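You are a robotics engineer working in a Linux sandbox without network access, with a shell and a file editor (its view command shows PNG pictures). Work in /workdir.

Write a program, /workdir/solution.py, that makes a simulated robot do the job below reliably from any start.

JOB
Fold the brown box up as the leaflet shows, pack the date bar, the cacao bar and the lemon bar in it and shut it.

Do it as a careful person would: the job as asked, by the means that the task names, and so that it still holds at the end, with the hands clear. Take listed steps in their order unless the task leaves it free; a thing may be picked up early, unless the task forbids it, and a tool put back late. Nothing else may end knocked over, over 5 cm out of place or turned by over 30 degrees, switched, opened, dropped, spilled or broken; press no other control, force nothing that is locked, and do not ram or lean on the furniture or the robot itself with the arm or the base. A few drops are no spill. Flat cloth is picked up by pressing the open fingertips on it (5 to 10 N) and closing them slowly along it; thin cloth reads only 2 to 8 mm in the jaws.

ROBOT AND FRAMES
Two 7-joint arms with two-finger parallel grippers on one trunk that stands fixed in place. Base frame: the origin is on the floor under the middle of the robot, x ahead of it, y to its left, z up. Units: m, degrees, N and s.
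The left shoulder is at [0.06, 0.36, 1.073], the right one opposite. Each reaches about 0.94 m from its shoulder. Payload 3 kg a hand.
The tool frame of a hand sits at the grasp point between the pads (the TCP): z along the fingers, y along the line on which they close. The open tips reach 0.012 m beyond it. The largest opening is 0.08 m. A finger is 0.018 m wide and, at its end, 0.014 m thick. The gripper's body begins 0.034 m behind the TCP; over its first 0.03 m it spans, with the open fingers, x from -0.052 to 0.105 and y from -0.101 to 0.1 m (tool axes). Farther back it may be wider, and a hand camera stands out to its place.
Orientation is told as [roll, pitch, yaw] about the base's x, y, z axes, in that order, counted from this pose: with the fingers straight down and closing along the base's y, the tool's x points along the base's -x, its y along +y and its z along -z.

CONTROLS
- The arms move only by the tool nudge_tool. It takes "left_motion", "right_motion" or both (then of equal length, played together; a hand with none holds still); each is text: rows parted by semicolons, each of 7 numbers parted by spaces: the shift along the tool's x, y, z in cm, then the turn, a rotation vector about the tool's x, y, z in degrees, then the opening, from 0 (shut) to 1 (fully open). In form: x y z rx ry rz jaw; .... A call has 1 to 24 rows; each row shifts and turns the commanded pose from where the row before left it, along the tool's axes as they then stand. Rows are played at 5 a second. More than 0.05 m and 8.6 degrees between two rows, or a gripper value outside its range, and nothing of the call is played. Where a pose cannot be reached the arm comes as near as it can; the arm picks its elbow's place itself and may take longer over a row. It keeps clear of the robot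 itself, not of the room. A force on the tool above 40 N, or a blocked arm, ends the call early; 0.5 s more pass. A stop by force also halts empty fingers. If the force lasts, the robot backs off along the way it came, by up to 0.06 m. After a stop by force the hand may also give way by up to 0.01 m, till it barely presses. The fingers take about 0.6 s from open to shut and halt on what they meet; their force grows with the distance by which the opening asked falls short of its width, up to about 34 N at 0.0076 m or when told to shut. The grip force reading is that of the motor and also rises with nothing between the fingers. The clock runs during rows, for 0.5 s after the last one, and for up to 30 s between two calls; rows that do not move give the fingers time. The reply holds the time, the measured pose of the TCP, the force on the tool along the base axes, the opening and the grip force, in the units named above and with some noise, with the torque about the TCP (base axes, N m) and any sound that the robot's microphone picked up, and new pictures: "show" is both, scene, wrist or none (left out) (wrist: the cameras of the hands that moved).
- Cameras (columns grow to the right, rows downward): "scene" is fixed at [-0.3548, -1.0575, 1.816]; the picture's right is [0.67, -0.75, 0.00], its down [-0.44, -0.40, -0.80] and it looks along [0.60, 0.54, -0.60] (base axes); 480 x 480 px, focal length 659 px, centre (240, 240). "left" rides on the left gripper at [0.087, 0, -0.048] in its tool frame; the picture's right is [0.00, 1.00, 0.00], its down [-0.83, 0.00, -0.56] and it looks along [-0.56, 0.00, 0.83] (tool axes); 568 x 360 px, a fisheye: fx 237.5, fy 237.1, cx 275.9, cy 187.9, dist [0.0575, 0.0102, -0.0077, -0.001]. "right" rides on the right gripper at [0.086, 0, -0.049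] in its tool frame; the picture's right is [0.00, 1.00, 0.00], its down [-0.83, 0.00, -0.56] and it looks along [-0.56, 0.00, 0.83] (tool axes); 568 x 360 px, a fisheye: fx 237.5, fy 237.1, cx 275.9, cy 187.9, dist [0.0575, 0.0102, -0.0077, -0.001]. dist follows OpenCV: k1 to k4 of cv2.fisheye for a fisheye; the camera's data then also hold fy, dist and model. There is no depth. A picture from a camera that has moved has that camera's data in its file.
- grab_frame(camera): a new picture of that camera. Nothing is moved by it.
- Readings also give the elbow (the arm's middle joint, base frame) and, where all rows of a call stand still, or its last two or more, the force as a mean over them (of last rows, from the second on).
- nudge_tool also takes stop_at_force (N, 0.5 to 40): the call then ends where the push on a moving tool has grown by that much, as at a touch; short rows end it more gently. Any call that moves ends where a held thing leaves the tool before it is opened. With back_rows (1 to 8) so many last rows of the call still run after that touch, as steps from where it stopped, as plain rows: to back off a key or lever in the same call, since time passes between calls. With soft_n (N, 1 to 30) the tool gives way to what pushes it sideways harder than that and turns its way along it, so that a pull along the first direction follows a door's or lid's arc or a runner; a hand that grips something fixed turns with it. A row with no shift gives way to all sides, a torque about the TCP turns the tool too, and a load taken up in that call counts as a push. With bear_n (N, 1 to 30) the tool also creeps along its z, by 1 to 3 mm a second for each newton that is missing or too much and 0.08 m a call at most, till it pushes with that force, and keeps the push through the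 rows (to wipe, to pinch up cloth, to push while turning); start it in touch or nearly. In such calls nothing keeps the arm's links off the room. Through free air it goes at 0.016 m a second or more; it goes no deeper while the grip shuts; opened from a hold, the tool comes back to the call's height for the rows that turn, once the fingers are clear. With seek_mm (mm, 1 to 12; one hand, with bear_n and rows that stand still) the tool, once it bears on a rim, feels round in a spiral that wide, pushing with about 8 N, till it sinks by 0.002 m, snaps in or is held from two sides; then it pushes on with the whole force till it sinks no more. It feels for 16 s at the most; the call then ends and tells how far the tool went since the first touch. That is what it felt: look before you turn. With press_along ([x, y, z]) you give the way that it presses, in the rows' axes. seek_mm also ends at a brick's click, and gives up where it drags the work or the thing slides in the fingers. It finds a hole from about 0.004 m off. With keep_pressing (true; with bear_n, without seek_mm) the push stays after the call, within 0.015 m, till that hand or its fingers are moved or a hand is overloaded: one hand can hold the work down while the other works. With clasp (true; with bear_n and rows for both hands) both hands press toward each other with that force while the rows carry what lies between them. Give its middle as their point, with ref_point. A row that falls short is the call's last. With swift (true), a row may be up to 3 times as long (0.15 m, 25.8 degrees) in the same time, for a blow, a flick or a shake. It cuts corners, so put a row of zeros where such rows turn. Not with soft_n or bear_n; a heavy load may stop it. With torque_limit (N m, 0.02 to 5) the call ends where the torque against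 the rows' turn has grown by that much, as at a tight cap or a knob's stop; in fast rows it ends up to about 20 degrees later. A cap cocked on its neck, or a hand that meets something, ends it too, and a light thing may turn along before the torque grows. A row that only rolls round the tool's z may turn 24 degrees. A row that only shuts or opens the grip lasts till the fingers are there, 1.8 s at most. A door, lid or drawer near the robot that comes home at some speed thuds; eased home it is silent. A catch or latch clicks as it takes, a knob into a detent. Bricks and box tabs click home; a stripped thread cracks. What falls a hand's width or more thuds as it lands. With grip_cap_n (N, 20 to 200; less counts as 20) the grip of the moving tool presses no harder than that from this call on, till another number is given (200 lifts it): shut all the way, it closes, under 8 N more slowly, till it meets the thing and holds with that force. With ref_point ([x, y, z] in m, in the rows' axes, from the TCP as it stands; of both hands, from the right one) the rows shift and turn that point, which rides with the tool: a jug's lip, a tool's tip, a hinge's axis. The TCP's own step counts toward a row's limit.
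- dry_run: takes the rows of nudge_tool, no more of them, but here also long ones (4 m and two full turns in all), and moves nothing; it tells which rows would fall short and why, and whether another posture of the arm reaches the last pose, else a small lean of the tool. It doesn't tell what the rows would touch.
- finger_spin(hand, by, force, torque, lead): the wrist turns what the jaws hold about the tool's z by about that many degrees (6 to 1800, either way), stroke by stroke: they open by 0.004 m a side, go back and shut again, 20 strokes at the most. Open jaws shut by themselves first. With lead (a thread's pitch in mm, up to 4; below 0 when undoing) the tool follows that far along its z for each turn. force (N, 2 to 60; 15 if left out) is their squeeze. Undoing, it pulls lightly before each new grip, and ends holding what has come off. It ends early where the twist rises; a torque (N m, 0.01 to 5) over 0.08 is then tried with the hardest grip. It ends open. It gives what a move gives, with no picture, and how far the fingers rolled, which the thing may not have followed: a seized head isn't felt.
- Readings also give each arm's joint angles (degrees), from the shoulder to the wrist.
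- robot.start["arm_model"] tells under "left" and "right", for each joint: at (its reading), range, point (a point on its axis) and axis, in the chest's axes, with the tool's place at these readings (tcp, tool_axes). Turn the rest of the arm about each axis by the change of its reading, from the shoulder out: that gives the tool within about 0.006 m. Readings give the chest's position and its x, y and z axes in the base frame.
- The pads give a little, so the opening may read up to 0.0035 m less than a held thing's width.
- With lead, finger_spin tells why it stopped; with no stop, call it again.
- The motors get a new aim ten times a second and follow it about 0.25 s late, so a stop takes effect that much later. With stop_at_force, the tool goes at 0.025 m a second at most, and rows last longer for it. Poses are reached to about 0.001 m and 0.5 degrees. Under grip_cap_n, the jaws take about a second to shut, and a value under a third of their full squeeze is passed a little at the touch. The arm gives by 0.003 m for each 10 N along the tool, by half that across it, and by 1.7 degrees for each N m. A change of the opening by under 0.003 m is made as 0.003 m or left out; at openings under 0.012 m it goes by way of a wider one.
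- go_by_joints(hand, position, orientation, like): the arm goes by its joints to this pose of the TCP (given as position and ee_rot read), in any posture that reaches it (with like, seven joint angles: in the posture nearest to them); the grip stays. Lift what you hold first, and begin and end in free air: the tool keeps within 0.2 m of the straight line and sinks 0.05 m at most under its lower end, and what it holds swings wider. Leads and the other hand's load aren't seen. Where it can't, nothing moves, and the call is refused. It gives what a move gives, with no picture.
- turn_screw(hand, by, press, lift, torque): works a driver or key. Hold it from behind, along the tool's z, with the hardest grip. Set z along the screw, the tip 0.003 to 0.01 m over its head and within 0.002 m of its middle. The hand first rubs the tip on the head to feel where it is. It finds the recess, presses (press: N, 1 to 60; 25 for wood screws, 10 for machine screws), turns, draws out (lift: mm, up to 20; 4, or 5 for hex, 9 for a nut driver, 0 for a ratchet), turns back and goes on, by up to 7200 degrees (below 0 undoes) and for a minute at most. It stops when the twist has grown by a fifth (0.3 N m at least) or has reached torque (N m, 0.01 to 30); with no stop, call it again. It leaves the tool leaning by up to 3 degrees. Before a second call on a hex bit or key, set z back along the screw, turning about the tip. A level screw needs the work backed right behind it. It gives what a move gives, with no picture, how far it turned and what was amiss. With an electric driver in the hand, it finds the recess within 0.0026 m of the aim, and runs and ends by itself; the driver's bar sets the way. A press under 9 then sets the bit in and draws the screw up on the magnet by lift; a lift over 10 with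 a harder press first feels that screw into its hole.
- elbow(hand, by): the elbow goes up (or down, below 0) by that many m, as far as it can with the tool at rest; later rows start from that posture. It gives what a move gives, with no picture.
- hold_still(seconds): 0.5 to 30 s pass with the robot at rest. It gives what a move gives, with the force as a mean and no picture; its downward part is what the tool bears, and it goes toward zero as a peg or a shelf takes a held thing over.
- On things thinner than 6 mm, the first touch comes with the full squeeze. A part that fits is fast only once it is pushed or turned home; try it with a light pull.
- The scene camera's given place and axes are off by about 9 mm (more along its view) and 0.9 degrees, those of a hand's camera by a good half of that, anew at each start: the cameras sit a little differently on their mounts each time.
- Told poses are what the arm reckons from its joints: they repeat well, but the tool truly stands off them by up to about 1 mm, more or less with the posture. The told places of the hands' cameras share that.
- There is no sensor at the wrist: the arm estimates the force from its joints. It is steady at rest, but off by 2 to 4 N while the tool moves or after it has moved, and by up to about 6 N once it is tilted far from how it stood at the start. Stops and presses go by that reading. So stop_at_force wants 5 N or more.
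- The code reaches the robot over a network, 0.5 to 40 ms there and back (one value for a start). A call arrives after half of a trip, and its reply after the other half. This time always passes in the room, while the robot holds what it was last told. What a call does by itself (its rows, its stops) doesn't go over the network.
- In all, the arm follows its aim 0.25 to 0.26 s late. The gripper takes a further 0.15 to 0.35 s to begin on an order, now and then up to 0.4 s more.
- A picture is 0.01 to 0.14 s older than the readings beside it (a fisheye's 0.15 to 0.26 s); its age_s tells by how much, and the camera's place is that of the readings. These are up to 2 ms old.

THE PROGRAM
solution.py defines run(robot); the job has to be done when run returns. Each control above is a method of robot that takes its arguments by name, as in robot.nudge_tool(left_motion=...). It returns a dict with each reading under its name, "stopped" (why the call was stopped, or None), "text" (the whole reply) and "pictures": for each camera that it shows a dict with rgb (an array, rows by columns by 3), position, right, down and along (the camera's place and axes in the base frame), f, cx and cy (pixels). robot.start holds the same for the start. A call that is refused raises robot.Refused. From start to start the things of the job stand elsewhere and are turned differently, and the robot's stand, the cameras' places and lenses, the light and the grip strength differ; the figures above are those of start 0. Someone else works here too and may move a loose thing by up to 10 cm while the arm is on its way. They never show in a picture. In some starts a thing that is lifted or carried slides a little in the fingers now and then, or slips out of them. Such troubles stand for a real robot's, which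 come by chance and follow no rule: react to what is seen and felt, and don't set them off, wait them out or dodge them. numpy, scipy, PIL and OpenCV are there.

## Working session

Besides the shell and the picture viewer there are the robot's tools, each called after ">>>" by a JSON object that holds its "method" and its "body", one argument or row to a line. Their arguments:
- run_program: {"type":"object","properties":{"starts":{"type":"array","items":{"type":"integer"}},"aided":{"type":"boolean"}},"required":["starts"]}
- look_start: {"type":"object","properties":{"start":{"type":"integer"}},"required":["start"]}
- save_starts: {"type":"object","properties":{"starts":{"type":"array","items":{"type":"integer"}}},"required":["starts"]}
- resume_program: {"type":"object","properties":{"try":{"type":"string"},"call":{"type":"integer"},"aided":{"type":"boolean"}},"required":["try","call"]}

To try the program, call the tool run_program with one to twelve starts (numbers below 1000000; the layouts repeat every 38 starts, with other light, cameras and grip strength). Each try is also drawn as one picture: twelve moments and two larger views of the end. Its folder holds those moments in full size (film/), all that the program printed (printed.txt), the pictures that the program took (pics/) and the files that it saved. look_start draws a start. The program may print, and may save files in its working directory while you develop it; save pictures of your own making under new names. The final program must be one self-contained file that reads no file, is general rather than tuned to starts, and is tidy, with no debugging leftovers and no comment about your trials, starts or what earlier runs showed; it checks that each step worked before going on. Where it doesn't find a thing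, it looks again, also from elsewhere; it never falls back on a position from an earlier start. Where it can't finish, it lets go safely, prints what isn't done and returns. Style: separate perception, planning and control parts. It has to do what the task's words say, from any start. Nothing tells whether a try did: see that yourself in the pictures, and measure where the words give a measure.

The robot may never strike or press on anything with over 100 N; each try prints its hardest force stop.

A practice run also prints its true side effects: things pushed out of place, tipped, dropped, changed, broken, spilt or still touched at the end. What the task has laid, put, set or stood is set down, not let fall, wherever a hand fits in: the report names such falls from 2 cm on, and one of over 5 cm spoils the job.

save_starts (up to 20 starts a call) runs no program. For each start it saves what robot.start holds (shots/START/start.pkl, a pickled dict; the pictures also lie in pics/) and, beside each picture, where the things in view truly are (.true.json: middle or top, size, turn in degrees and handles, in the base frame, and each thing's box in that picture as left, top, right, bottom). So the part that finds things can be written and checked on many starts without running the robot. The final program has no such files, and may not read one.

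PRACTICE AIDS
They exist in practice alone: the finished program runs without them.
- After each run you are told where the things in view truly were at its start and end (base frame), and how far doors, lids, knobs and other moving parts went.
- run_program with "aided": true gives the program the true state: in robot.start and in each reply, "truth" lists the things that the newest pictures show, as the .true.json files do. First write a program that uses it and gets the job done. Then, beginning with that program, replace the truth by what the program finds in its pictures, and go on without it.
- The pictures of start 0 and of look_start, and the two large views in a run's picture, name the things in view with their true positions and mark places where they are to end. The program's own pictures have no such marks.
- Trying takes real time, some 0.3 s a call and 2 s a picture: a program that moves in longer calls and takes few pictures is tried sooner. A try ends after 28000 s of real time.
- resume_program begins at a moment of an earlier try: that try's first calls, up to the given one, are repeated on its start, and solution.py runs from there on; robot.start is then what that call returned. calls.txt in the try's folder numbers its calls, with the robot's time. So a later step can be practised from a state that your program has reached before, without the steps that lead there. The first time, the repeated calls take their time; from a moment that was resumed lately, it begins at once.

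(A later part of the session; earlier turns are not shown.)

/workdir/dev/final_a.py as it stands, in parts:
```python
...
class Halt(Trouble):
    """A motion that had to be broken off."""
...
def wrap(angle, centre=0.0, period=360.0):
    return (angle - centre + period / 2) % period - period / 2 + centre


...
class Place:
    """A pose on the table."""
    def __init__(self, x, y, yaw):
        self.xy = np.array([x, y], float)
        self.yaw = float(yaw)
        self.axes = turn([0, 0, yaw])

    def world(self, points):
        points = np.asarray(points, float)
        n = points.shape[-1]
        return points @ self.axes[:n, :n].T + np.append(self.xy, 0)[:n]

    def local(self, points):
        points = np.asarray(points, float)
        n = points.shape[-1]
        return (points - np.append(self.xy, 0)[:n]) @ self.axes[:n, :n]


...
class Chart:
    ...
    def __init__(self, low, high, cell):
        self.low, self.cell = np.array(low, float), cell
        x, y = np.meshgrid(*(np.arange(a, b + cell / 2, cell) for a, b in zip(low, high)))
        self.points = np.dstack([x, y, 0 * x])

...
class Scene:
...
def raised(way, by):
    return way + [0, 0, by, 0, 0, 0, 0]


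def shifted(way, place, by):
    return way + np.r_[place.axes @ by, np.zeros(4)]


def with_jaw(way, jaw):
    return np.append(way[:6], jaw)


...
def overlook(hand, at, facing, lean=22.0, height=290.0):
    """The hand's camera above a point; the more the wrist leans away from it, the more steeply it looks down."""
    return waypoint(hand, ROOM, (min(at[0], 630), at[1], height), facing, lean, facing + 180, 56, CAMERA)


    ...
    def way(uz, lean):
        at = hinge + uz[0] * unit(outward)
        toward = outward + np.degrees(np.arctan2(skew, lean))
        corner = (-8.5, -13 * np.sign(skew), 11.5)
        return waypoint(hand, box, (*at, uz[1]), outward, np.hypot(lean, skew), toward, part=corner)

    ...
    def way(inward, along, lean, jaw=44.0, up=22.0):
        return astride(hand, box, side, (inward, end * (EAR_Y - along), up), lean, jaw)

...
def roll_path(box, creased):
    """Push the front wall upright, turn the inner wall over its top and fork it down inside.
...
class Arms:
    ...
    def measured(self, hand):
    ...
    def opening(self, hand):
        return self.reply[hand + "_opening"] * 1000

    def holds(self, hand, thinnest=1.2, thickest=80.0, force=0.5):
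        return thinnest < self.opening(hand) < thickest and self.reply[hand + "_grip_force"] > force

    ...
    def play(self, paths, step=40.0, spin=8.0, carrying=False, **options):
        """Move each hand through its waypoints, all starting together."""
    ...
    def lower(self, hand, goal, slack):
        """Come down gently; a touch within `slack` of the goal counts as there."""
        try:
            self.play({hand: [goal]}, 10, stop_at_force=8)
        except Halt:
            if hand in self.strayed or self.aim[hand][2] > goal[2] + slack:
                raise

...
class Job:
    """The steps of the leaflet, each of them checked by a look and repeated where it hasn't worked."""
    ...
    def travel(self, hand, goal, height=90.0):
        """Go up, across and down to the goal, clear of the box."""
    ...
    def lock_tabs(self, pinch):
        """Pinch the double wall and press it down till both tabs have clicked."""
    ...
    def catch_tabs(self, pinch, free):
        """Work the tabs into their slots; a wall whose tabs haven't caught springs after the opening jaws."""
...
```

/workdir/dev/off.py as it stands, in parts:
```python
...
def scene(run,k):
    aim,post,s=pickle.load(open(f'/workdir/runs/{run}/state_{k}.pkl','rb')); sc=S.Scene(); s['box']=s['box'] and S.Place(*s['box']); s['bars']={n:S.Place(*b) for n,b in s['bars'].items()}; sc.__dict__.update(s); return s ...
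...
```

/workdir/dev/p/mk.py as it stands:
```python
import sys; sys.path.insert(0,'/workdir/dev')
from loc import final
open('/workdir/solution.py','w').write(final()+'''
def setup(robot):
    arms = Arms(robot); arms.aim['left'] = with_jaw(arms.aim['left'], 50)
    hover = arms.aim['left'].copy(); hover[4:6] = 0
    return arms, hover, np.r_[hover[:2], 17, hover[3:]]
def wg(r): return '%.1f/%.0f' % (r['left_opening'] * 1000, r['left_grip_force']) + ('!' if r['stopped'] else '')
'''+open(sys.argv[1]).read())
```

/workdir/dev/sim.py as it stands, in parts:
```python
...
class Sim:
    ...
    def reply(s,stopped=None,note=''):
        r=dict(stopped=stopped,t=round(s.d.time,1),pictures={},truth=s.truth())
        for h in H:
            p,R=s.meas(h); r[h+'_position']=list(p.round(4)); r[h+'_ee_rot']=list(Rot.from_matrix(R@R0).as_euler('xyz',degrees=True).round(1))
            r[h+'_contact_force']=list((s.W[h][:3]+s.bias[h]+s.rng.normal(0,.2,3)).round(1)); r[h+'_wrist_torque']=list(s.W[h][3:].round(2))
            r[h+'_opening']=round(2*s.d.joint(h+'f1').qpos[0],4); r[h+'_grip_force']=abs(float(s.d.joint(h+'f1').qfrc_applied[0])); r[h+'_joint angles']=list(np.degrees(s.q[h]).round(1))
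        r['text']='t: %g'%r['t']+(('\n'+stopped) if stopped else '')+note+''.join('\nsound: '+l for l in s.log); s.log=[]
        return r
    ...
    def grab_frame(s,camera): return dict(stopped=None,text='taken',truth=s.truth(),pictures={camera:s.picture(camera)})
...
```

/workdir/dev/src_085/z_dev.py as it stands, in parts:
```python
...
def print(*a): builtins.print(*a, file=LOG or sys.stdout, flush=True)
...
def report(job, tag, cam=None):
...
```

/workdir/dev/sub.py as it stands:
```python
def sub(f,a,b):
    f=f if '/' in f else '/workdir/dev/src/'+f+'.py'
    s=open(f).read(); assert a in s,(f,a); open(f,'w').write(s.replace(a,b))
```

View /workdir/dev/v/a.png

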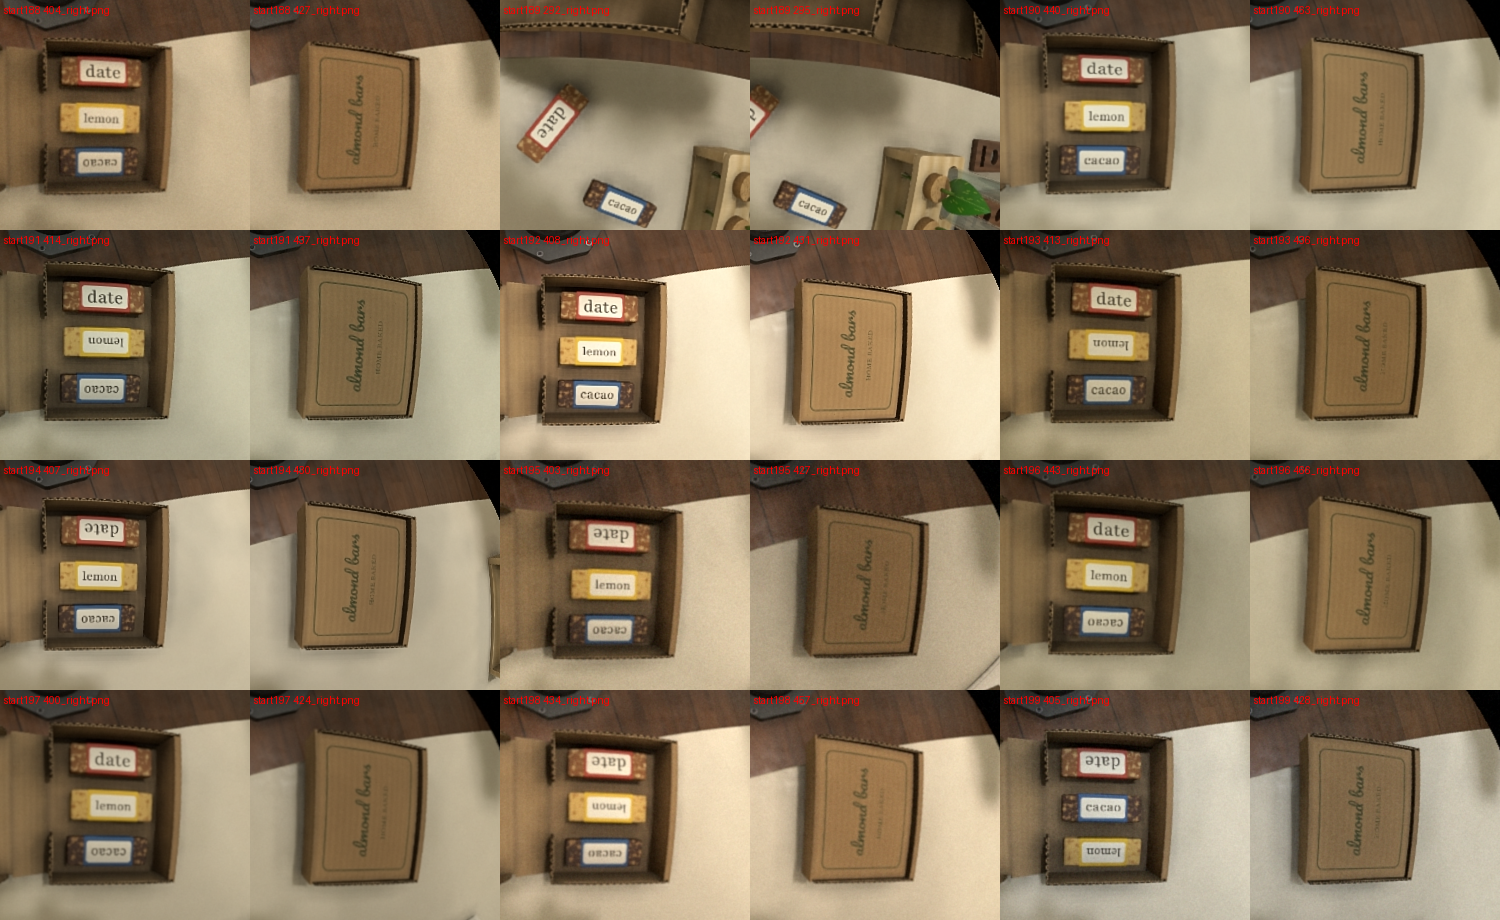

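View /workdir/runs/094_start189/film.png

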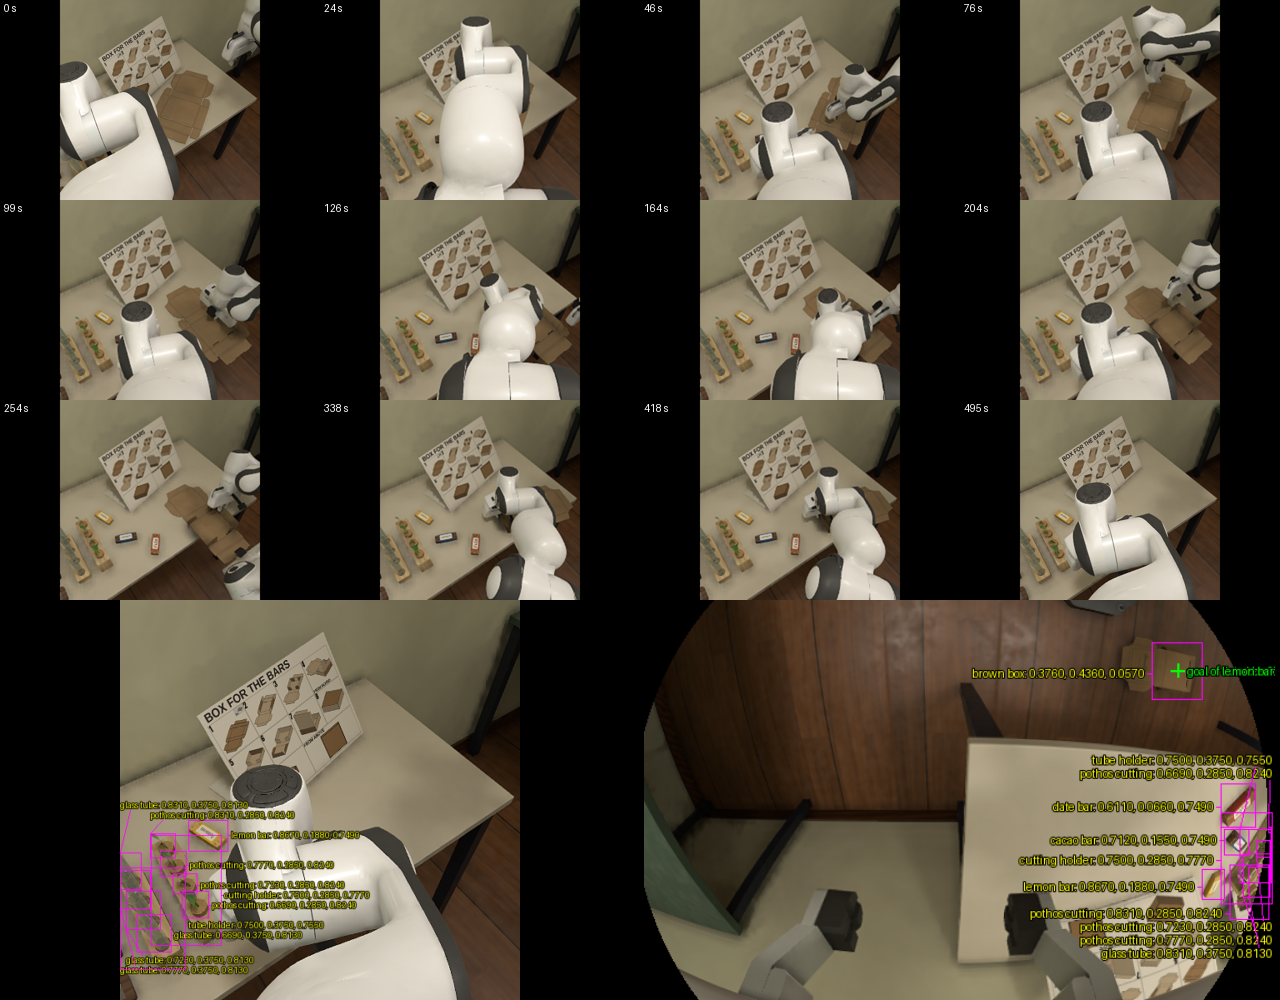

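```bash
cd /workdir; cat > dev/p/h.py <<'EOF'
def begin(robot):
    job = Job(robot); arms = job.arms
    m = arms.measured('left')
    box = Place(0, 0, wrap(m[3] + 180, 180))
    box = Place(*(m[:2] - roll_path(box, False)[2][-1][:2]), box.yaw)
    job.scene.box = box
    arms.aim['left'] = roll_path(box, False)[2][-1]
    def show(tag, cam='left', look=True):
        r = arms.reply; e = arms.measured('left') - arms.aim['left']
        out = '%-8s w%.1f g%.0f F(%.0f %.0f %.0f) ez%.1f c%d' % (tag, arms.opening('left'), r['left_grip_force'], *box.axes.T @ r['left_contact_force'], e[2], arms.clicks)
        if look:
            for t in robot.grab_frame(camera=cam).get('truth', []):
                n = t['name']
                if n == 'brown box':
                    c = np.array(t['centre']) * 1000; out += ' box(%.1f %.1f z%.1f %.1f)' % (*box.local(c[:2]), c[2] - 741, wrap(t['yaw'] - box.yaw))
                elif 'now' in t and not any(k in n for k in ('lid', 'back')): out += ' %s=%.0f' % (''.join(w[0] for w in n.split()[2:]), t['now'])
        print(out)
    return job, arms, box, show
EOF
cat dev/p/h.py > dev/p/a.py; cat >> dev/p/a.py <<'EOF'
def run(robot):
    job, arms, box, show = begin(robot)
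    print(box.xy, box.yaw); show('start')
    _, _, over, down, pinch = roll_path(box, False)
    arms.play({'left': down}, 5); show('down')
    free = with_jaw(pinch, 30)
    for stroke in range(2):
        arms.play({"left": [with_jaw(pinch, 22)] * 3 + [pinch] * 6}, grip_cap_n=20); show('pinched')
        arms.play({"left": [raised(pinch, -16 - stroke / 2)] * 3}, 3); show('sunk')
        arms.play({"left": [pinch] + [free] * 6}, 20, grip_cap_n=200); show('open')
EOF
python3 dev/p/mk.py dev/p/a.py
```

```text
(no output)
```

>>> {"method": "resume_program", "body": {
  "try": "094_start189",
  "call": 176,
  "aided": true
}}

```text
start 189: the program ran to its end; ended at 350 s after 15 calls; force stops 0; side effects: none; picture: runs/095_start189/film.png
truly, at the start (base frame, m): brown box middle [0.693, -0.139, 0.741], turned -147.0 degrees; date bar middle [0.611, 0.066, 0.749], turned -129.0 degrees; brown box inside top [0.694, -0.14, 0.743], turned -147.0 degrees; cacao bar middle [0.712, 0.155, 0.749], turned -22.0 degrees; lemon bar middle [0.867, 0.188, 0.749], turned -70.0 degrees; pothos cutting middle [0.669, 0.285, 0.824], turned -20.0 degrees; pothos cutting middle [0.723, 0.285, 0.824], turned 20.0 degrees; glass tube middle [0.669, 0.375, 0.813], turned -90.0 degrees; glass tube middle [0.723, 0.375, 0.813], turned -90.0 degrees; pothos cutting middle [0.777, 0.285, 0.824], turned -5.0 degrees; cutting holder middle [0.75, 0.285, 0.777], turned -90.0 degrees; glass tube middle [0.777, 0.375, 0.813], turned -90.0 degrees; brown box right back ear middle [0.657, -0.272, 0.741], turned to 0.0 degrees (shut 90.0, open 0.0); pothos cutting middle [0.831, 0.285, 0.824], turned 10.0 degrees; brown box right side middle [0.606, -0.195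, 0.741], turned to 0.0 degrees (shut 90.0, open 0.0); brown box right lid wing middle [0.715, -0.344, 0.741], turned to 0.0 degrees (shut 90.0, open 0.0)
truly, at the end (base frame, m): brown box middle [0.63, -0.189, 0.742], turned 165.0 degrees; date bar middle [0.611, 0.066, 0.749], turned -129.0 degrees; brown box inside top [0.629, -0.191, 0.743], turned 165.0 degrees; cacao bar middle [0.712, 0.155, 0.749], turned -22.0 degrees; lemon bar middle [0.867, 0.188, 0.749], turned -70.0 degrees; brown box front wall middle [0.648, -0.12, 0.763], turned to 89.4 degrees (shut 90.0, open 0.0); brown box inner wall middle [0.646, -0.127, 0.765], turned to 99.1 degrees (shut 90.0, open 0.0); brown box wall top middle [0.647, -0.123, 0.785], turned to 79.8 degrees (shut 90.0, open 0.0); brown box right front ear middle [0.594, -0.109, 0.764], turned to 89.5 degrees (shut 90.0, open 0.0); brown box left side middle [0.709, -0.211, 0.763], turned to 88.5 degrees (shut 90.0, open 0.0); brown box right side middle [0.55, -0.168, 0.763], turned to 88.5 degrees (shut 90.0, open 0.0); brown box left back ear middle [0.668, -0.269, 0.764], turned to 91.7 degrees (shut 90.0, open 0.0); brown box right back ear middle [0.556, -0.239, 0.764], turned to 91.8 degrees (shut 90.0, open 0.0); brown box back wall middle [0.605, -0.279, 0.742], turned to -0.0 degrees (shut 90.0, open 0.0); brown box lid flap middle [0.561, -0.445, 0.742], turned to 0.0 degrees (shut 90.0, open 0.0); brown box lid middle [0.583, -0.364, 0.741], turned to -0.0 degrees (shut 90.0, open 0.0)
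truly, parts that move: brown box right back ear turns from 90 (shut) to 0 (open) degrees: 0 at the start, -0.1 to 172 on the way, 91.8 at the end; brown box right side turns from 90 (shut) to 0 (open) degrees: 0 at the start, 0 to 133.4 on the way, 88.5 at the end; brown box right lid wing turns from 90 (shut) to 0 (open) degrees: 0 at the start, 0 to 0.1 on the way, 0.1 at the end; brown box inner wall turns from 90 (shut) to 0 (open) degrees: 0 at the start, 0 to 109.1 on the way, 99.1 at the end; brown box wall top turns from 90 (shut) to 0 (open) degrees: -0 at the start, -0 to 96.4 on the way, 79.8 at the end; brown box front wall turns from 90 (shut) to 0 (open) degrees: -0 at the start, -0.1 to 93.3 on the way, 89.4 at the end; brown box back wall turns from 90 (shut) to 0 (open) degrees: -0 at the start, -1.3 to 0.3 on the way, -0 at the end; brown box right front ear turns from 90 (shut) to 0 (open) degrees: -0 at the start, -0.1 to 172 on the way, 89.5 at the end
[ 628.02031395 -189.58709907] 164.6105890618369
start    w31.2 g1 F(-2 -1 8) ez2.7 c0 box(0.1 10.8 z0.0 -0.6) wt=89 fw=86 iw=7 lfe=91 rfe=92 ls=88 rs=88
down     w31.2 g3 F(-1 0 1) ez-0.6 c0 box(-1.1 0.1 z1.0 0.4) iw=52 fw=88 wt=96 lfe=90 rfe=90 ls=90 rs=90
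pinched  w9.2 g16 F(-0 0 0) ez-0.9 c0 box(-0.8 -0.8 z3.0 0.4) fw=90 iw=109 wt=71 lfe=90 rfe=90 ls=88 rs=88
sunk     w9.2 g16 F(5 -5 23) ez11.4 c0 box(-3.0 -0.4 z1.0 0.4) fw=90 iw=104 wt=77 lfe=90 rfe=90 ls=88 rs=88
open     w30.4 g0 F(-3 1 -0) ez-0.7 c0 box(-1.2 -3.0 z0.0 0.4) iw=102 fw=90 wt=77 lfe=90 rfe=90 ls=88 rs=88
pinched  w9.2 g20 F(-3 1 -0) ez-0.7 c0 box(-0.8 -0.8 z1.0 0.4) fw=90 iw=103 wt=78 lfe=90 rfe=90 ls=88 rs=88
sunk     w9.2 g20 F(3 -4 24) ez15.2 c2 box(-4.2 0.3 z0.0 0.4) fw=90 iw=100 wt=80 lfe=90 rfe=90 ls=88 rs=88
open     w30.4 g0 F(-1 1 2) ez-1.3 c2 box(-1.8 -1.1 z1.0 0.4) fw=89 iw=99 wt=80 lfe=90 rfe=90 ls=88 rs=88
```

```bash
cd /workdir; cat dev/off.py | head -60; grep -n "def find_box" -A42 dev/src/b_see.py; cat runs/094_start189/pics/192_right.json | head -c 600
```

```text
from vis import *
import os
def scene(run,k):
    aim,post,s=pickle.load(open(f'/workdir/runs/{run}/state_{k}.pkl','rb')); sc=S.Scene(); s['box']=s['box'] and S.Place(*s['box']); s['bars']={n:S.Place(*b) for n,b in s['bars'].items()}; sc.__dict__.update(s); return sc
def pics(run,hand): return sorted(glob.glob(f'/workdir/runs/{run}/pics/*_{hand}.png'))
def cmap(sc,views):
    ch=sc.chart; top=[v.sample(v.rgb,ch.points)*(v.sample(v.valid,ch.points)[...,None]*.6+.4) for v in views]
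    im=top[-1][...,::-1].astype(np.uint8).copy(); im[sc.clutter>0]=im[sc.clutter>0]*.4+np.array([0,0,150])
    im[ch.paint([S.bar_block(b) for b in sc.bars.values()])]=(0,255,0)
    return cv2.resize(np.rot90(im)[:,::-1].copy(),None,fx=1.6,fy=1.6,interpolation=cv2.INTER_NEAREST)
def calibrated(run):
    sc=S.Scene(); R=pics(run,'right'); L=pics(run,'left')
    assert sc.find_blank(sc.view('right',png(R[0])))
    assert sc.calibrate({'left':[sc.view('left',png(f)) for f in L[1:3]],'right':[sc.view('right',png(f)) for f in R[1:4]]})
    return sc
EARS={S.ear_name(s,e):92 for s in (1,-1) for e in (1,-1)}
S.Place.__repr__ = lambda self: "(%.1f, %.1f, %.1f deg)" % (*self.xy, self.yaw)
409:    def find_box(self, view, outcomes=({},), near=True, least=0.72):
410-        """Find the box, and which of the outcomes (changes to its bends) has come about."""
411-        shapes = [{**self.bends, **outcome} for outcome in outcomes]
412-        searches = [(np.arange(-30, 31, 5), 130)] * near + [(np.arange(-180, 180, 6), 260)]
413-        for turns, spread in searches:
414-            for shape in shapes:
415-                place = rough_box(view, self.box, shape, self.box.yaw + turns, spread)
416-                place = rough_box(view, place, shape, place.yaw + np.arange(-4, 5, 2), 25)
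417-                place = fit_box([view], place, shape)[0]
418-                bends = best_shape(view, place, shapes)
419-                place, fitted, _, (share,) = fit_box([view], place, bends)
420-                debug("share %.2f" % share) #dbg
421-                if share > least:
422-                    self.box, self.bends, self.fitted = place, bends, fitted
423-                    return True
424-        return False
425-
426-    def shows(self, outcome):
427-        return all(self.bends.get(name) == bend and self.fitted[name] > bend - 9 for name, bend in outcome.items())
428-
429-    def find_bar(self, views, name):
430-        candidates = [found for view in views for found in bar_candidates(view, name, self.edge)]
431-        if candidates:
432-            self.bars[name] = max(candidates, key=lambda found: found[0])[1]
433-        return bool(candidates)
434-
435-    def chart_clutter(self, views):
436-        """Mark all that none of the views shows to be bare table, a bar, or the box with its shadow."""
437-        chart, bars = self.chart, [bar_block(bar) for bar in self.bars.values()]
438-        free = (chart.points[..., 0] < self.edge + 12) | chart.paint(plates(self.box, self.bends), 60)
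439-        for view in views:
440-            free |= bare_table(view, chart) | chart.paint(map(view.cast, bars + plates(self.box, self.bends)), 10)
441-        marked = cv2.morphologyEx((~free).astype(np.uint8), cv2.MORPH_OPEN, np.ones((2, 2)))
442-        _, labels, stats, _ = cv2.connectedComponentsWithStats(marked)
443-        marked[stats[labels, cv2.CC_STAT_AREA] < 25] = 0
444-        self.clutter = chart.distance(chart.distance(marked) > 36) > 36
445-
446-
{"position": [0.6096, -0.2555, 1.0299], "right": [0.2595, 0.9658, 0.0031], "down": [0.9439, -0.2542, 0.2109], "along": [0.2043, -0.0518, -0.9775], "f": 237.5, "cx": 275.9, "cy": 187.9, "fy": 237.1, "dist": [0.0575, 0.0102, -0.0077, -0.001], "model": "fisheye", "age_s": 0.205}
```

```bash
cd /workdir; cat dev/p/h.py > dev/p/a.py; cat >> dev/p/a.py <<'EOF'
def run(robot):
    job, arms, box, show = begin(robot)
    _, _, over, down, pinch = roll_path(box, False)
    nudge = arms.nudge; n = [176]
    def spy(rows, options):
        t = nudge(rows, options); n[0] += 1
        show('%d %.1f' % (n[0], arms.reply['t']), look=n[0] > 185)
        if n[0] >= 197: raise SystemExit
        return t
    arms.nudge = spy
    try:
        arms.play({'left': down}, 5)
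        job.lock_tabs(pinch)
    except SystemExit: pass
EOF
python3 dev/p/mk.py dev/p/a.py
```

```text
(no output)
```

>>> {"method": "resume_program", "body": {
  "try": "094_start189",
  "call": 176,
  "aided": true
}}

```text
start 189: the program ran to its end; ended at 356 s after 13 calls; force stops 0; side effects: none; picture: runs/096_start189/film.png
truly, at the start (base frame, m): brown box middle [0.693, -0.139, 0.741], turned -147.0 degrees; date bar middle [0.611, 0.066, 0.749], turned -129.0 degrees; brown box inside top [0.694, -0.14, 0.743], turned -147.0 degrees; cacao bar middle [0.712, 0.155, 0.749], turned -22.0 degrees; lemon bar middle [0.867, 0.188, 0.749], turned -70.0 degrees; pothos cutting middle [0.669, 0.285, 0.824], turned -20.0 degrees; pothos cutting middle [0.723, 0.285, 0.824], turned 20.0 degrees; glass tube middle [0.669, 0.375, 0.813], turned -90.0 degrees; glass tube middle [0.723, 0.375, 0.813], turned -90.0 degrees; pothos cutting middle [0.777, 0.285, 0.824], turned -5.0 degrees; cutting holder middle [0.75, 0.285, 0.777], turned -90.0 degrees; glass tube middle [0.777, 0.375, 0.813], turned -90.0 degrees; brown box right back ear middle [0.657, -0.272, 0.741], turned to 0.0 degrees (shut 90.0, open 0.0); pothos cutting middle [0.831, 0.285, 0.824], turned 10.0 degrees; brown box right side middle [0.606, -0.195, 0.741], turned to 0.0 degrees (shut 90.0, open 0.0); brown box right lid wing middle [0.715, -0.344, 0.741], turned to 0.0 degrees (shut 90.0, open 0.0)
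truly, at the end (base frame, m): brown box middle [0.63, -0.189, 0.742], turned 165.0 degrees; date bar middle [0.611, 0.066, 0.749], turned -129.0 degrees; brown box inside top [0.629, -0.19, 0.743], turned 165.0 degrees; cacao bar middle [0.712, 0.155, 0.749], turned -22.0 degrees; lemon bar middle [0.867, 0.188, 0.749], turned -70.0 degrees; brown box wall top middle [0.648, -0.123, 0.785], turned to 87.8 degrees (shut 90.0, open 0.0); brown box inner wall middle [0.647, -0.126, 0.764], turned to 91.2 degrees (shut 90.0, open 0.0); brown box front wall middle [0.649, -0.119, 0.763], turned to 89.3 degrees (shut 90.0, open 0.0); brown box right front ear middle [0.595, -0.108, 0.763], turned to 89.5 degrees (shut 90.0, open 0.0); brown box right side middle [0.551, -0.167, 0.763], turned to 89.0 degrees (shut 90.0, open 0.0); brown box left side middle [0.709, -0.211, 0.763], turned to 89.0 degrees (shut 90.0, open 0.0); brown box right back ear middle [0.556, -0.238, 0.763], turned to 91.7 degrees (shut 90.0, open 0.0); brown box left back ear middle [0.667, -0.269, 0.763], turned to 91.7 degrees (shut 90.0, open 0.0); brown box back wall middle [0.605, -0.279, 0.742], turned to -0.1 degrees (shut 90.0, open 0.0); brown box lid flap middle [0.559, -0.444, 0.742], turned to 0.0 degrees (shut 90.0, open 0.0); brown box lid middle [0.581, -0.363, 0.741], turned to 0.1 degrees (shut 90.0, open 0.0)
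truly, parts that move: brown box right back ear turns from 90 (shut) to 0 (open) degrees: 0 at the start, 0 to 92.1 on the way, 91.7 at the end; brown box right side turns from 90 (shut) to 0 (open) degrees: 0 at the start, 0 to 89.9 on the way, 89 at the end; brown box right lid wing turns from 90 (shut) to 0 (open) degrees: 0 at the start, 0 to 0 on the way, 0 at the end; brown box wall top turns from 90 (shut) to 0 (open) degrees: 88.7 at the start, 71.4 to 96.6 on the way, 87.8 at the end; brown box front wall turns from 90 (shut) to 0 (open) degrees: 86.4 at the start, 86.4 to 90.6 on the way, 89.3 at the end; brown box inner wall turns from 90 (shut) to 0 (open) degrees: 7.2 at the start, 7.2 to 108.7 on the way, 91.2 at the end; brown box left front ear turns from 90 (shut) to 0 (open) degrees: 90.6 at the start, 89.5 to 90.8 on the way, 89.5 at the end; brown box right front ear turns from 90 (shut) to 0 (open) degrees: 92.2 at the start, 89.5 to 92.2 on the way, 89.5 at the end
177 335.6 w31.6 g2 F(-0 -0 1) ez-0.9 c0
178 338.1 w9.2 g16 F(-1 -0 0) ez-1.0 c0
179 340.2 w9.2 g16 F(4 -3 21) ez11.1 c0
180 342.3 w30.4 g0 F(-1 0 1) ez-0.7 c0
181 345.6 w9.2 g20 F(-2 1 1) ez-0.7 c0
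182 347.7 w9.2 g20 F(4 -4 24) ez14.8 c2
183 350.0 w30.4 g0 F(-1 -0 1) ez-1.6 c2
184 351.1 w30.4 g0 F(-2 1 -1) ez-1.9 c2
185 352.7 w0.0 g17 F(-0 -1 0) ez-0.9 c2
186 354.8 w0.0 g18 F(6 -3 26) ez13.3 c2 box(-2.0 -0.1 z0.0 -0.6) wt=87 iw=92 fw=91 rfe=91 lfe=91 rs=89 ls=89
187 355.9 w0.0 g17 F(-1 -1 -0) ez-1.6 c2 box(-1.8 -1.1 z1.0 0.4) wt=88 iw=91 fw=89 rfe=90 lfe=90 rs=89 ls=89
```

```bash
cd /workdir; cat >> dev/p/h.py <<'EOF'
def begin2(robot):
    job, arms, box, show = begin(robot)
    box.xy[:] = 628.02, -189.59; box.__init__(628.02, -189.59, 164.61)
    pinch = roll_path(box, False)[4]; free = with_jaw(pinch, 30)
    print('off', (arms.measured('left') - free).round(1))
    arms.aim['left'] = free.copy()
    return job, arms, box, show, pinch, free
EOF
cat dev/p/h.py > dev/p/a.py; cat >> dev/p/a.py <<'EOF'
def run(robot):
    job, arms, box, show, pinch, free = begin2(robot)
    show('start')
    arms.play({"left": [with_jaw(pinch, 22)] * 3 + [pinch] * 6}, grip_cap_n=20); show('pinched')
    arms.play({"left": [raised(pinch, -17)] * 3}, 3); show('sunk')
    arms.play({"left": [pinch] + [free] * 6}, 20, grip_cap_n=200); show('open')
    job.travel('right', overlook('right', box.world((0, 110)), box.yaw + 90, -10, 200), 195); show('right', 'right')
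EOF
python3 dev/p/mk.py dev/p/a.py
```

```text
(no output)
```

>>> {"method": "resume_program", "body": {
  "try": "094_start189",
  "call": 183,
  "aided": true
}}

```text
start 189: the program crashed; ended at 358 s after 8 calls; force stops 0; side effects: bar box is still touched; bar box front is still touched; bar box inner is still touched; bar box roll is still touched; picture: runs/097_start189/film.png
truly, at the start (base frame, m): brown box middle [0.693, -0.139, 0.741], turned -147.0 degrees; date bar middle [0.611, 0.066, 0.749], turned -129.0 degrees; brown box inside top [0.694, -0.14, 0.743], turned -147.0 degrees; cacao bar middle [0.712, 0.155, 0.749], turned -22.0 degrees; lemon bar middle [0.867, 0.188, 0.749], turned -70.0 degrees; pothos cutting middle [0.669, 0.285, 0.824], turned -20.0 degrees; pothos cutting middle [0.723, 0.285, 0.824], turned 20.0 degrees; glass tube middle [0.669, 0.375, 0.813], turned -90.0 degrees; glass tube middle [0.723, 0.375, 0.813], turned -90.0 degrees; pothos cutting middle [0.777, 0.285, 0.824], turned -5.0 degrees; cutting holder middle [0.75, 0.285, 0.777], turned -90.0 degrees; glass tube middle [0.777, 0.375, 0.813], turned -90.0 degrees; brown box right back ear middle [0.657, -0.272, 0.741], turned to 0.0 degrees (shut 90.0, open 0.0); pothos cutting middle [0.831, 0.285, 0.824], turned 10.0 degrees; brown box right side middle [0.606, -0.195, 0.741], turned to 0.0 degrees (shut 90.0, open 0.0); brown box right lid wing middle [0.715, -0.344, 0.741], turned to 0.0 degrees (shut 90.0, open 0.0)
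truly, at the end (base frame, m): brown box middle [0.633, -0.178, 0.745], turned 165.0 degrees; date bar middle [0.611, 0.066, 0.749], turned -129.0 degrees; brown box inside top [0.633, -0.18, 0.746], turned 165.0 degrees; cacao bar middle [0.712, 0.155, 0.749], turned -22.0 degrees; lemon bar middle [0.867, 0.188, 0.749], turned -70.0 degrees; brown box front wall middle [0.653, -0.107, 0.767], turned to 84.6 degrees (shut 90.0, open 0.0); brown box inner wall middle [0.648, -0.125, 0.777], turned to 77.7 degrees (shut 90.0, open 0.0); brown box wall top middle [0.652, -0.109, 0.79], turned to 63.4 degrees (shut 90.0, open 0.0); brown box right front ear middle [0.598, -0.098, 0.768], turned to 89.1 degrees (shut 90.0, open 0.0); brown box left side middle [0.713, -0.2, 0.766], turned to 89.0 degrees (shut 90.0, open 0.0); brown box right side middle [0.554, -0.157, 0.767], turned to 89.0 degrees (shut 90.0, open 0.0); brown box left back ear middle [0.671, -0.259, 0.766], turned to 91.8 degrees (shut 90.0, open 0.0); brown box right back ear middle [0.56, -0.229, 0.766], turned to 91.8 degrees (shut 90.0, open 0.0); brown box back wall middle [0.609, -0.268, 0.744], turned to -0.3 degrees (shut 90.0, open 0.0); brown box lid middle [0.586, -0.353, 0.743], turned to 0.3 degrees (shut 90.0, open 0.0); brown box right lid wing middle [0.496, -0.332, 0.743], turned to 0.1 degrees (shut 90.0, open 0.0)
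truly, parts that move: brown box right back ear turns from 90 (shut) to 0 (open) degrees: 0 at the start, 0 to 92.1 on the way, 91.8 at the end; brown box right side turns from 90 (shut) to 0 (open) degrees: 0 at the start, 0 to 89 on the way, 89 at the end; brown box right lid wing turns from 90 (shut) to 0 (open) degrees: 0 at the start, 0 to 0.1 on the way, 0.1 at the end; brown box wall top turns from 90 (shut) to 0 (open) degrees: 88.7 at the start, 63.4 to 88.7 on the way, 63.4 at the end; brown box front wall turns from 90 (shut) to 0 (open) degrees: 86.4 at the start, 84.6 to 86.4 on the way, 84.6 at the end; brown box inner wall turns from 90 (shut) to 0 (open) degrees: 7.2 at the start, 7.2 to 77.7 on the way, 77.7 at the end; brown box left front ear turns from 90 (shut) to 0 (open) degrees: 90.6 at the start, 89.1 to 90.6 on the way, 89.1 at the end; brown box right front ear turns from 90 (shut) to 0 (open) degrees: 92.2 at the start, 89.1 to 92.2 on the way, 89.1 at the end
off [ 0.3  1.5 -1.3 -0.1  0.2 -0.5  4.4]
start    w34.4 g19 F(-0 0 -1) ez-1.3 c0 box(-1.7 -12.5 z3.0 0.4) iw=77 fw=85 wt=64 lfe=89 rfe=89 ls=89 rs=89
pinched  w34.4 g19 F(-0 0 -0) ez-1.3 c0 box(-1.7 -12.5 z3.0 0.4) iw=77 fw=85 wt=64 lfe=89 rfe=89 ls=89 rs=89
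sunk     w34.0 g19 F(5 -4 22) ez12.0 c0 box(-3.2 -10.8 z0.0 0.4) iw=77 fw=85 wt=64 lfe=89 rfe=89 ls=89 rs=89
open     w34.0 g14 F(0 -1 -1) ez-1.0 c0 box(-2.0 -11.5 z4.0 0.4) fw=85 iw=78 wt=63 lfe=89 rfe=89 ls=89 rs=89
Traceback (most recent call last):
  File "solution.py", line 1585, in run
    job.travel('right', overlook('right', box.world((0, 110)), box.yaw + 90, -10, 200), 195); show('right', 'right')
    ~~~~~~~~~~^^^^^^^^^^^^^^^^^^^^^^^^^^^^^^^^^^^^^^^^^^^^^^^^^^^^^^^^^^^^^^^^^^^^^^^^^^^^^^
  File "solution.py", line 1089, in travel
    arms.play({hand: up + [raised(goal, max(0, height - goal[2]))]})
    ~~~~~~~~~^^^^^^^^^^^^^^^^^^^^^^^^^^^^^^^^^^^^^^^^^^^^^^^^^^^^^^^
  File "solution.py", line 981, in play
    raise Halt("a pose is out of reach")
<run_path>.Halt: a pose is out of reach
```

```bash
cd /workdir; cat dev/p/h.py > dev/p/a.py; cat >> dev/p/a.py <<'EOF'
def run(robot):
    job, arms, box, show, pinch, free = begin2(robot)
    arms.aim['left'] = roll_path(box, False)[3][-1]
    show('start')
    arms.play({"left": [with_jaw(pinch, 22)] * 3 + [pinch] * 6}, grip_cap_n=20); show('pinched')
    arms.play({"left": [raised(pinch, -16)] * 3}, 3); show('sunk')
    arms.play({"left": [pinch] + [free] * 6}, 20, grip_cap_n=200); show('open')
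EOF
python3 dev/p/mk.py dev/p/a.py
```

```text
(no output)
```

>>> {"method": "resume_program", "body": {
  "try": "094_start189",
  "call": 177,
  "aided": true
}}

```text
start 189: the program ran to its end; ended at 342 s after 7 calls; force stops 0; side effects: bar box is still touched; bar box front is still touched; bar box inner is still touched; bar box roll is still touched; picture: runs/098_start189/film.png
truly, at the start (base frame, m): brown box middle [0.693, -0.139, 0.741], turned -147.0 degrees; date bar middle [0.611, 0.066, 0.749], turned -129.0 degrees; brown box inside top [0.694, -0.14, 0.743], turned -147.0 degrees; cacao bar middle [0.712, 0.155, 0.749], turned -22.0 degrees; lemon bar middle [0.867, 0.188, 0.749], turned -70.0 degrees; pothos cutting middle [0.669, 0.285, 0.824], turned -20.0 degrees; pothos cutting middle [0.723, 0.285, 0.824], turned 20.0 degrees; glass tube middle [0.669, 0.375, 0.813], turned -90.0 degrees; glass tube middle [0.723, 0.375, 0.813], turned -90.0 degrees; pothos cutting middle [0.777, 0.285, 0.824], turned -5.0 degrees; cutting holder middle [0.75, 0.285, 0.777], turned -90.0 degrees; glass tube middle [0.777, 0.375, 0.813], turned -90.0 degrees; brown box right back ear middle [0.657, -0.272, 0.741], turned to 0.0 degrees (shut 90.0, open 0.0); pothos cutting middle [0.831, 0.285, 0.824], turned 10.0 degrees; brown box right side middle [0.606, -0.195, 0.741], turned to 0.0 degrees (shut 90.0, open 0.0); brown box right lid wing middle [0.715, -0.344, 0.741], turned to 0.0 degrees (shut 90.0, open 0.0)
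truly, at the end (base frame, m): brown box middle [0.633, -0.178, 0.745], turned 165.0 degrees; date bar middle [0.611, 0.066, 0.749], turned -129.0 degrees; brown box inside top [0.633, -0.18, 0.746], turned 165.0 degrees; cacao bar middle [0.712, 0.155, 0.749], turned -22.0 degrees; lemon bar middle [0.867, 0.188, 0.749], turned -70.0 degrees; brown box inner wall middle [0.647, -0.126, 0.777], turned to 74.5 degrees (shut 90.0, open 0.0); brown box front wall middle [0.652, -0.108, 0.768], turned to 84.8 degrees (shut 90.0, open 0.0); brown box wall top middle [0.652, -0.109, 0.791], turned to 65.5 degrees (shut 90.0, open 0.0); brown box right front ear middle [0.598, -0.098, 0.768], turned to 89.1 degrees (shut 90.0, open 0.0); brown box left side middle [0.712, -0.2, 0.766], turned to 88.7 degrees (shut 90.0, open 0.0); brown box right side middle [0.554, -0.157, 0.767], turned to 88.7 degrees (shut 90.0, open 0.0); brown box left back ear middle [0.671, -0.259, 0.765], turned to 91.8 degrees (shut 90.0, open 0.0); brown box right back ear middle [0.56, -0.228, 0.766], turned to 91.8 degrees (shut 90.0, open 0.0); brown box back wall middle [0.609, -0.268, 0.743], turned to 0.2 degrees (shut 90.0, open 0.0); brown box lid flap middle [0.564, -0.434, 0.742], turned to 0.0 degrees (shut 90.0, open 0.0); brown box lid middle [0.585, -0.353, 0.742], turned to 0.5 degrees (shut 90.0, open 0.0)
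truly, parts that move: brown box right back ear turns from 90 (shut) to 0 (open) degrees: 0 at the start, 0 to 92.1 on the way, 91.8 at the end; brown box right side turns from 90 (shut) to 0 (open) degrees: 0 at the start, 0 to 89 on the way, 88.7 at the end; brown box right lid wing turns from 90 (shut) to 0 (open) degrees: 0 at the start, 0 to 0 on the way, 0 at the end; brown box wall top turns from 90 (shut) to 0 (open) degrees: 88.7 at the start, 65.5 to 88.7 on the way, 65.5 at the end; brown box front wall turns from 90 (shut) to 0 (open) degrees: 86.4 at the start, 84.8 to 86.4 on the way, 84.8 at the end; brown box inner wall turns from 90 (shut) to 0 (open) degrees: 7.2 at the start, 7.2 to 74.5 on the way, 74.5 at the end; brown box left front ear turns from 90 (shut) to 0 (open) degrees: 90.6 at the start, 89.1 to 90.6 on the way, 89.1 at the end; brown box right front ear turns from 90 (shut) to 0 (open) degrees: 92.2 at the start, 89.1 to 92.2 on the way, 89.1 at the end
off [-3.  -9.4 -2.   0.3  0.  -0.6  8.4]
start    w38.4 g18 F(-0 0 1) ez-1.0 c0 box(-1.8 -1.1 z5.0 0.4) iw=54 fw=86 wt=81 lfe=89 rfe=89 ls=89 rs=89
pinched  w38.0 g18 F(-2 0 0) ez-1.0 c0 box(-1.7 -12.5 z6.0 0.4) iw=56 fw=85 wt=79 lfe=89 rfe=89 ls=89 rs=89
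sunk     w36.0 g19 F(5 -3 21) ez10.9 c0 box(-3.9 -12.1 z0.0 0.4) iw=63 fw=85 wt=75 lfe=89 rfe=89 ls=89 rs=89
open     w34.4 g20 F(-1 -2 0) ez-0.5 c0 box(-1.7 -12.5 z4.0 0.4) iw=74 fw=85 wt=66 lfe=89 rfe=89 ls=89 rs=89
```

```bash
cd /workdir; cp -r dev/src dev/src_094; cd dev; python3 - <<'EOF'
from sub import sub
sub('c_plan', '''    A wall that is already creased at its top stands less high, so the fingers then pass lower.
    """
    jaw = 31.0
''', '''    A wall that is already creased at its top stands less high, so the fingers then pass lower.
    The fork narrows on its way down, so that the inner wall is steep by the time its edge meets the pad.
    """
    jaw, fork = 31.0, 24.0
''')
sub('c_plan', 'down = [way((0.5, z), lean, -jaw / 2) for z, lean in', 'down = [way((0.5, z), lean, -fork / 2, fork) for z, lean in')
sub('e_job', '''        arms.play({"left": down}, 5); report(self, "down", "left")
        self.lock_tabs(pinch)
''', '''        self.fork_down(down)
        self.lock_tabs(pinch)

    def fork_down(self, down):
        """Bring the inner wall down between the fingers; an edge that sticks on a pad holds them apart."""
        arms, start = self.arms, self.arms.aim["left"]
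        for _ in range(3):
            arms.play({"left": down}, 5); report(self, "down", "left")
            if arms.opening("left") < down[-1][6] + 4:
                return
            back = [with_jaw(way, arms.opening("left") + 6) for way in [down[-1]] * 4 + down[-2::-1]]
            arms.play({"left": back + [start] * 3}, 8); report(self, "back", "left")
        raise Halt("the inner wall sticks")
''')
sub('e_job', '''            self.catch_tabs(pinch, free)
''', '''            self.catch_tabs(pinch, free)
            if arms.holds("left", free[6] + 2, force=5):
                raise Halt("the wall is wedged in the jaws")
''')
EOF
cd ..; sed -i 's/^    box.xy\[:\] = 628.02, -189.59; /    /' dev/p/h.py
cat dev/p/h.py > dev/p/a.py; cat >> dev/p/a.py <<'EOF'
def spy_on(arms, show):
    nudge = arms.nudge
    def spy(rows, options):
        t = nudge(rows, options); show('%.1f' % arms.reply['t']); return t
    arms.nudge = spy
def run(robot):
    job, arms, box, show, pinch, free = begin2(robot)
    _, _, over, down, pinch = roll_path(box, False)
    arms.aim['left'] = shifted(with_jaw(down[-1], 31), box, (0, 3.5, 0))
    spy_on(arms, show)
    back = [with_jaw(way, arms.opening("left") + 6) for way in [down[-1]] * 4 + down[-2::-1]]
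    arms.play({"left": back + [over[-1]] * 3}, 8)
    job.fork_down(down)
    job.lock_tabs(pinch)
EOF
python3 dev/p/mk.py dev/p/a.py
```

```text
(no output)
```

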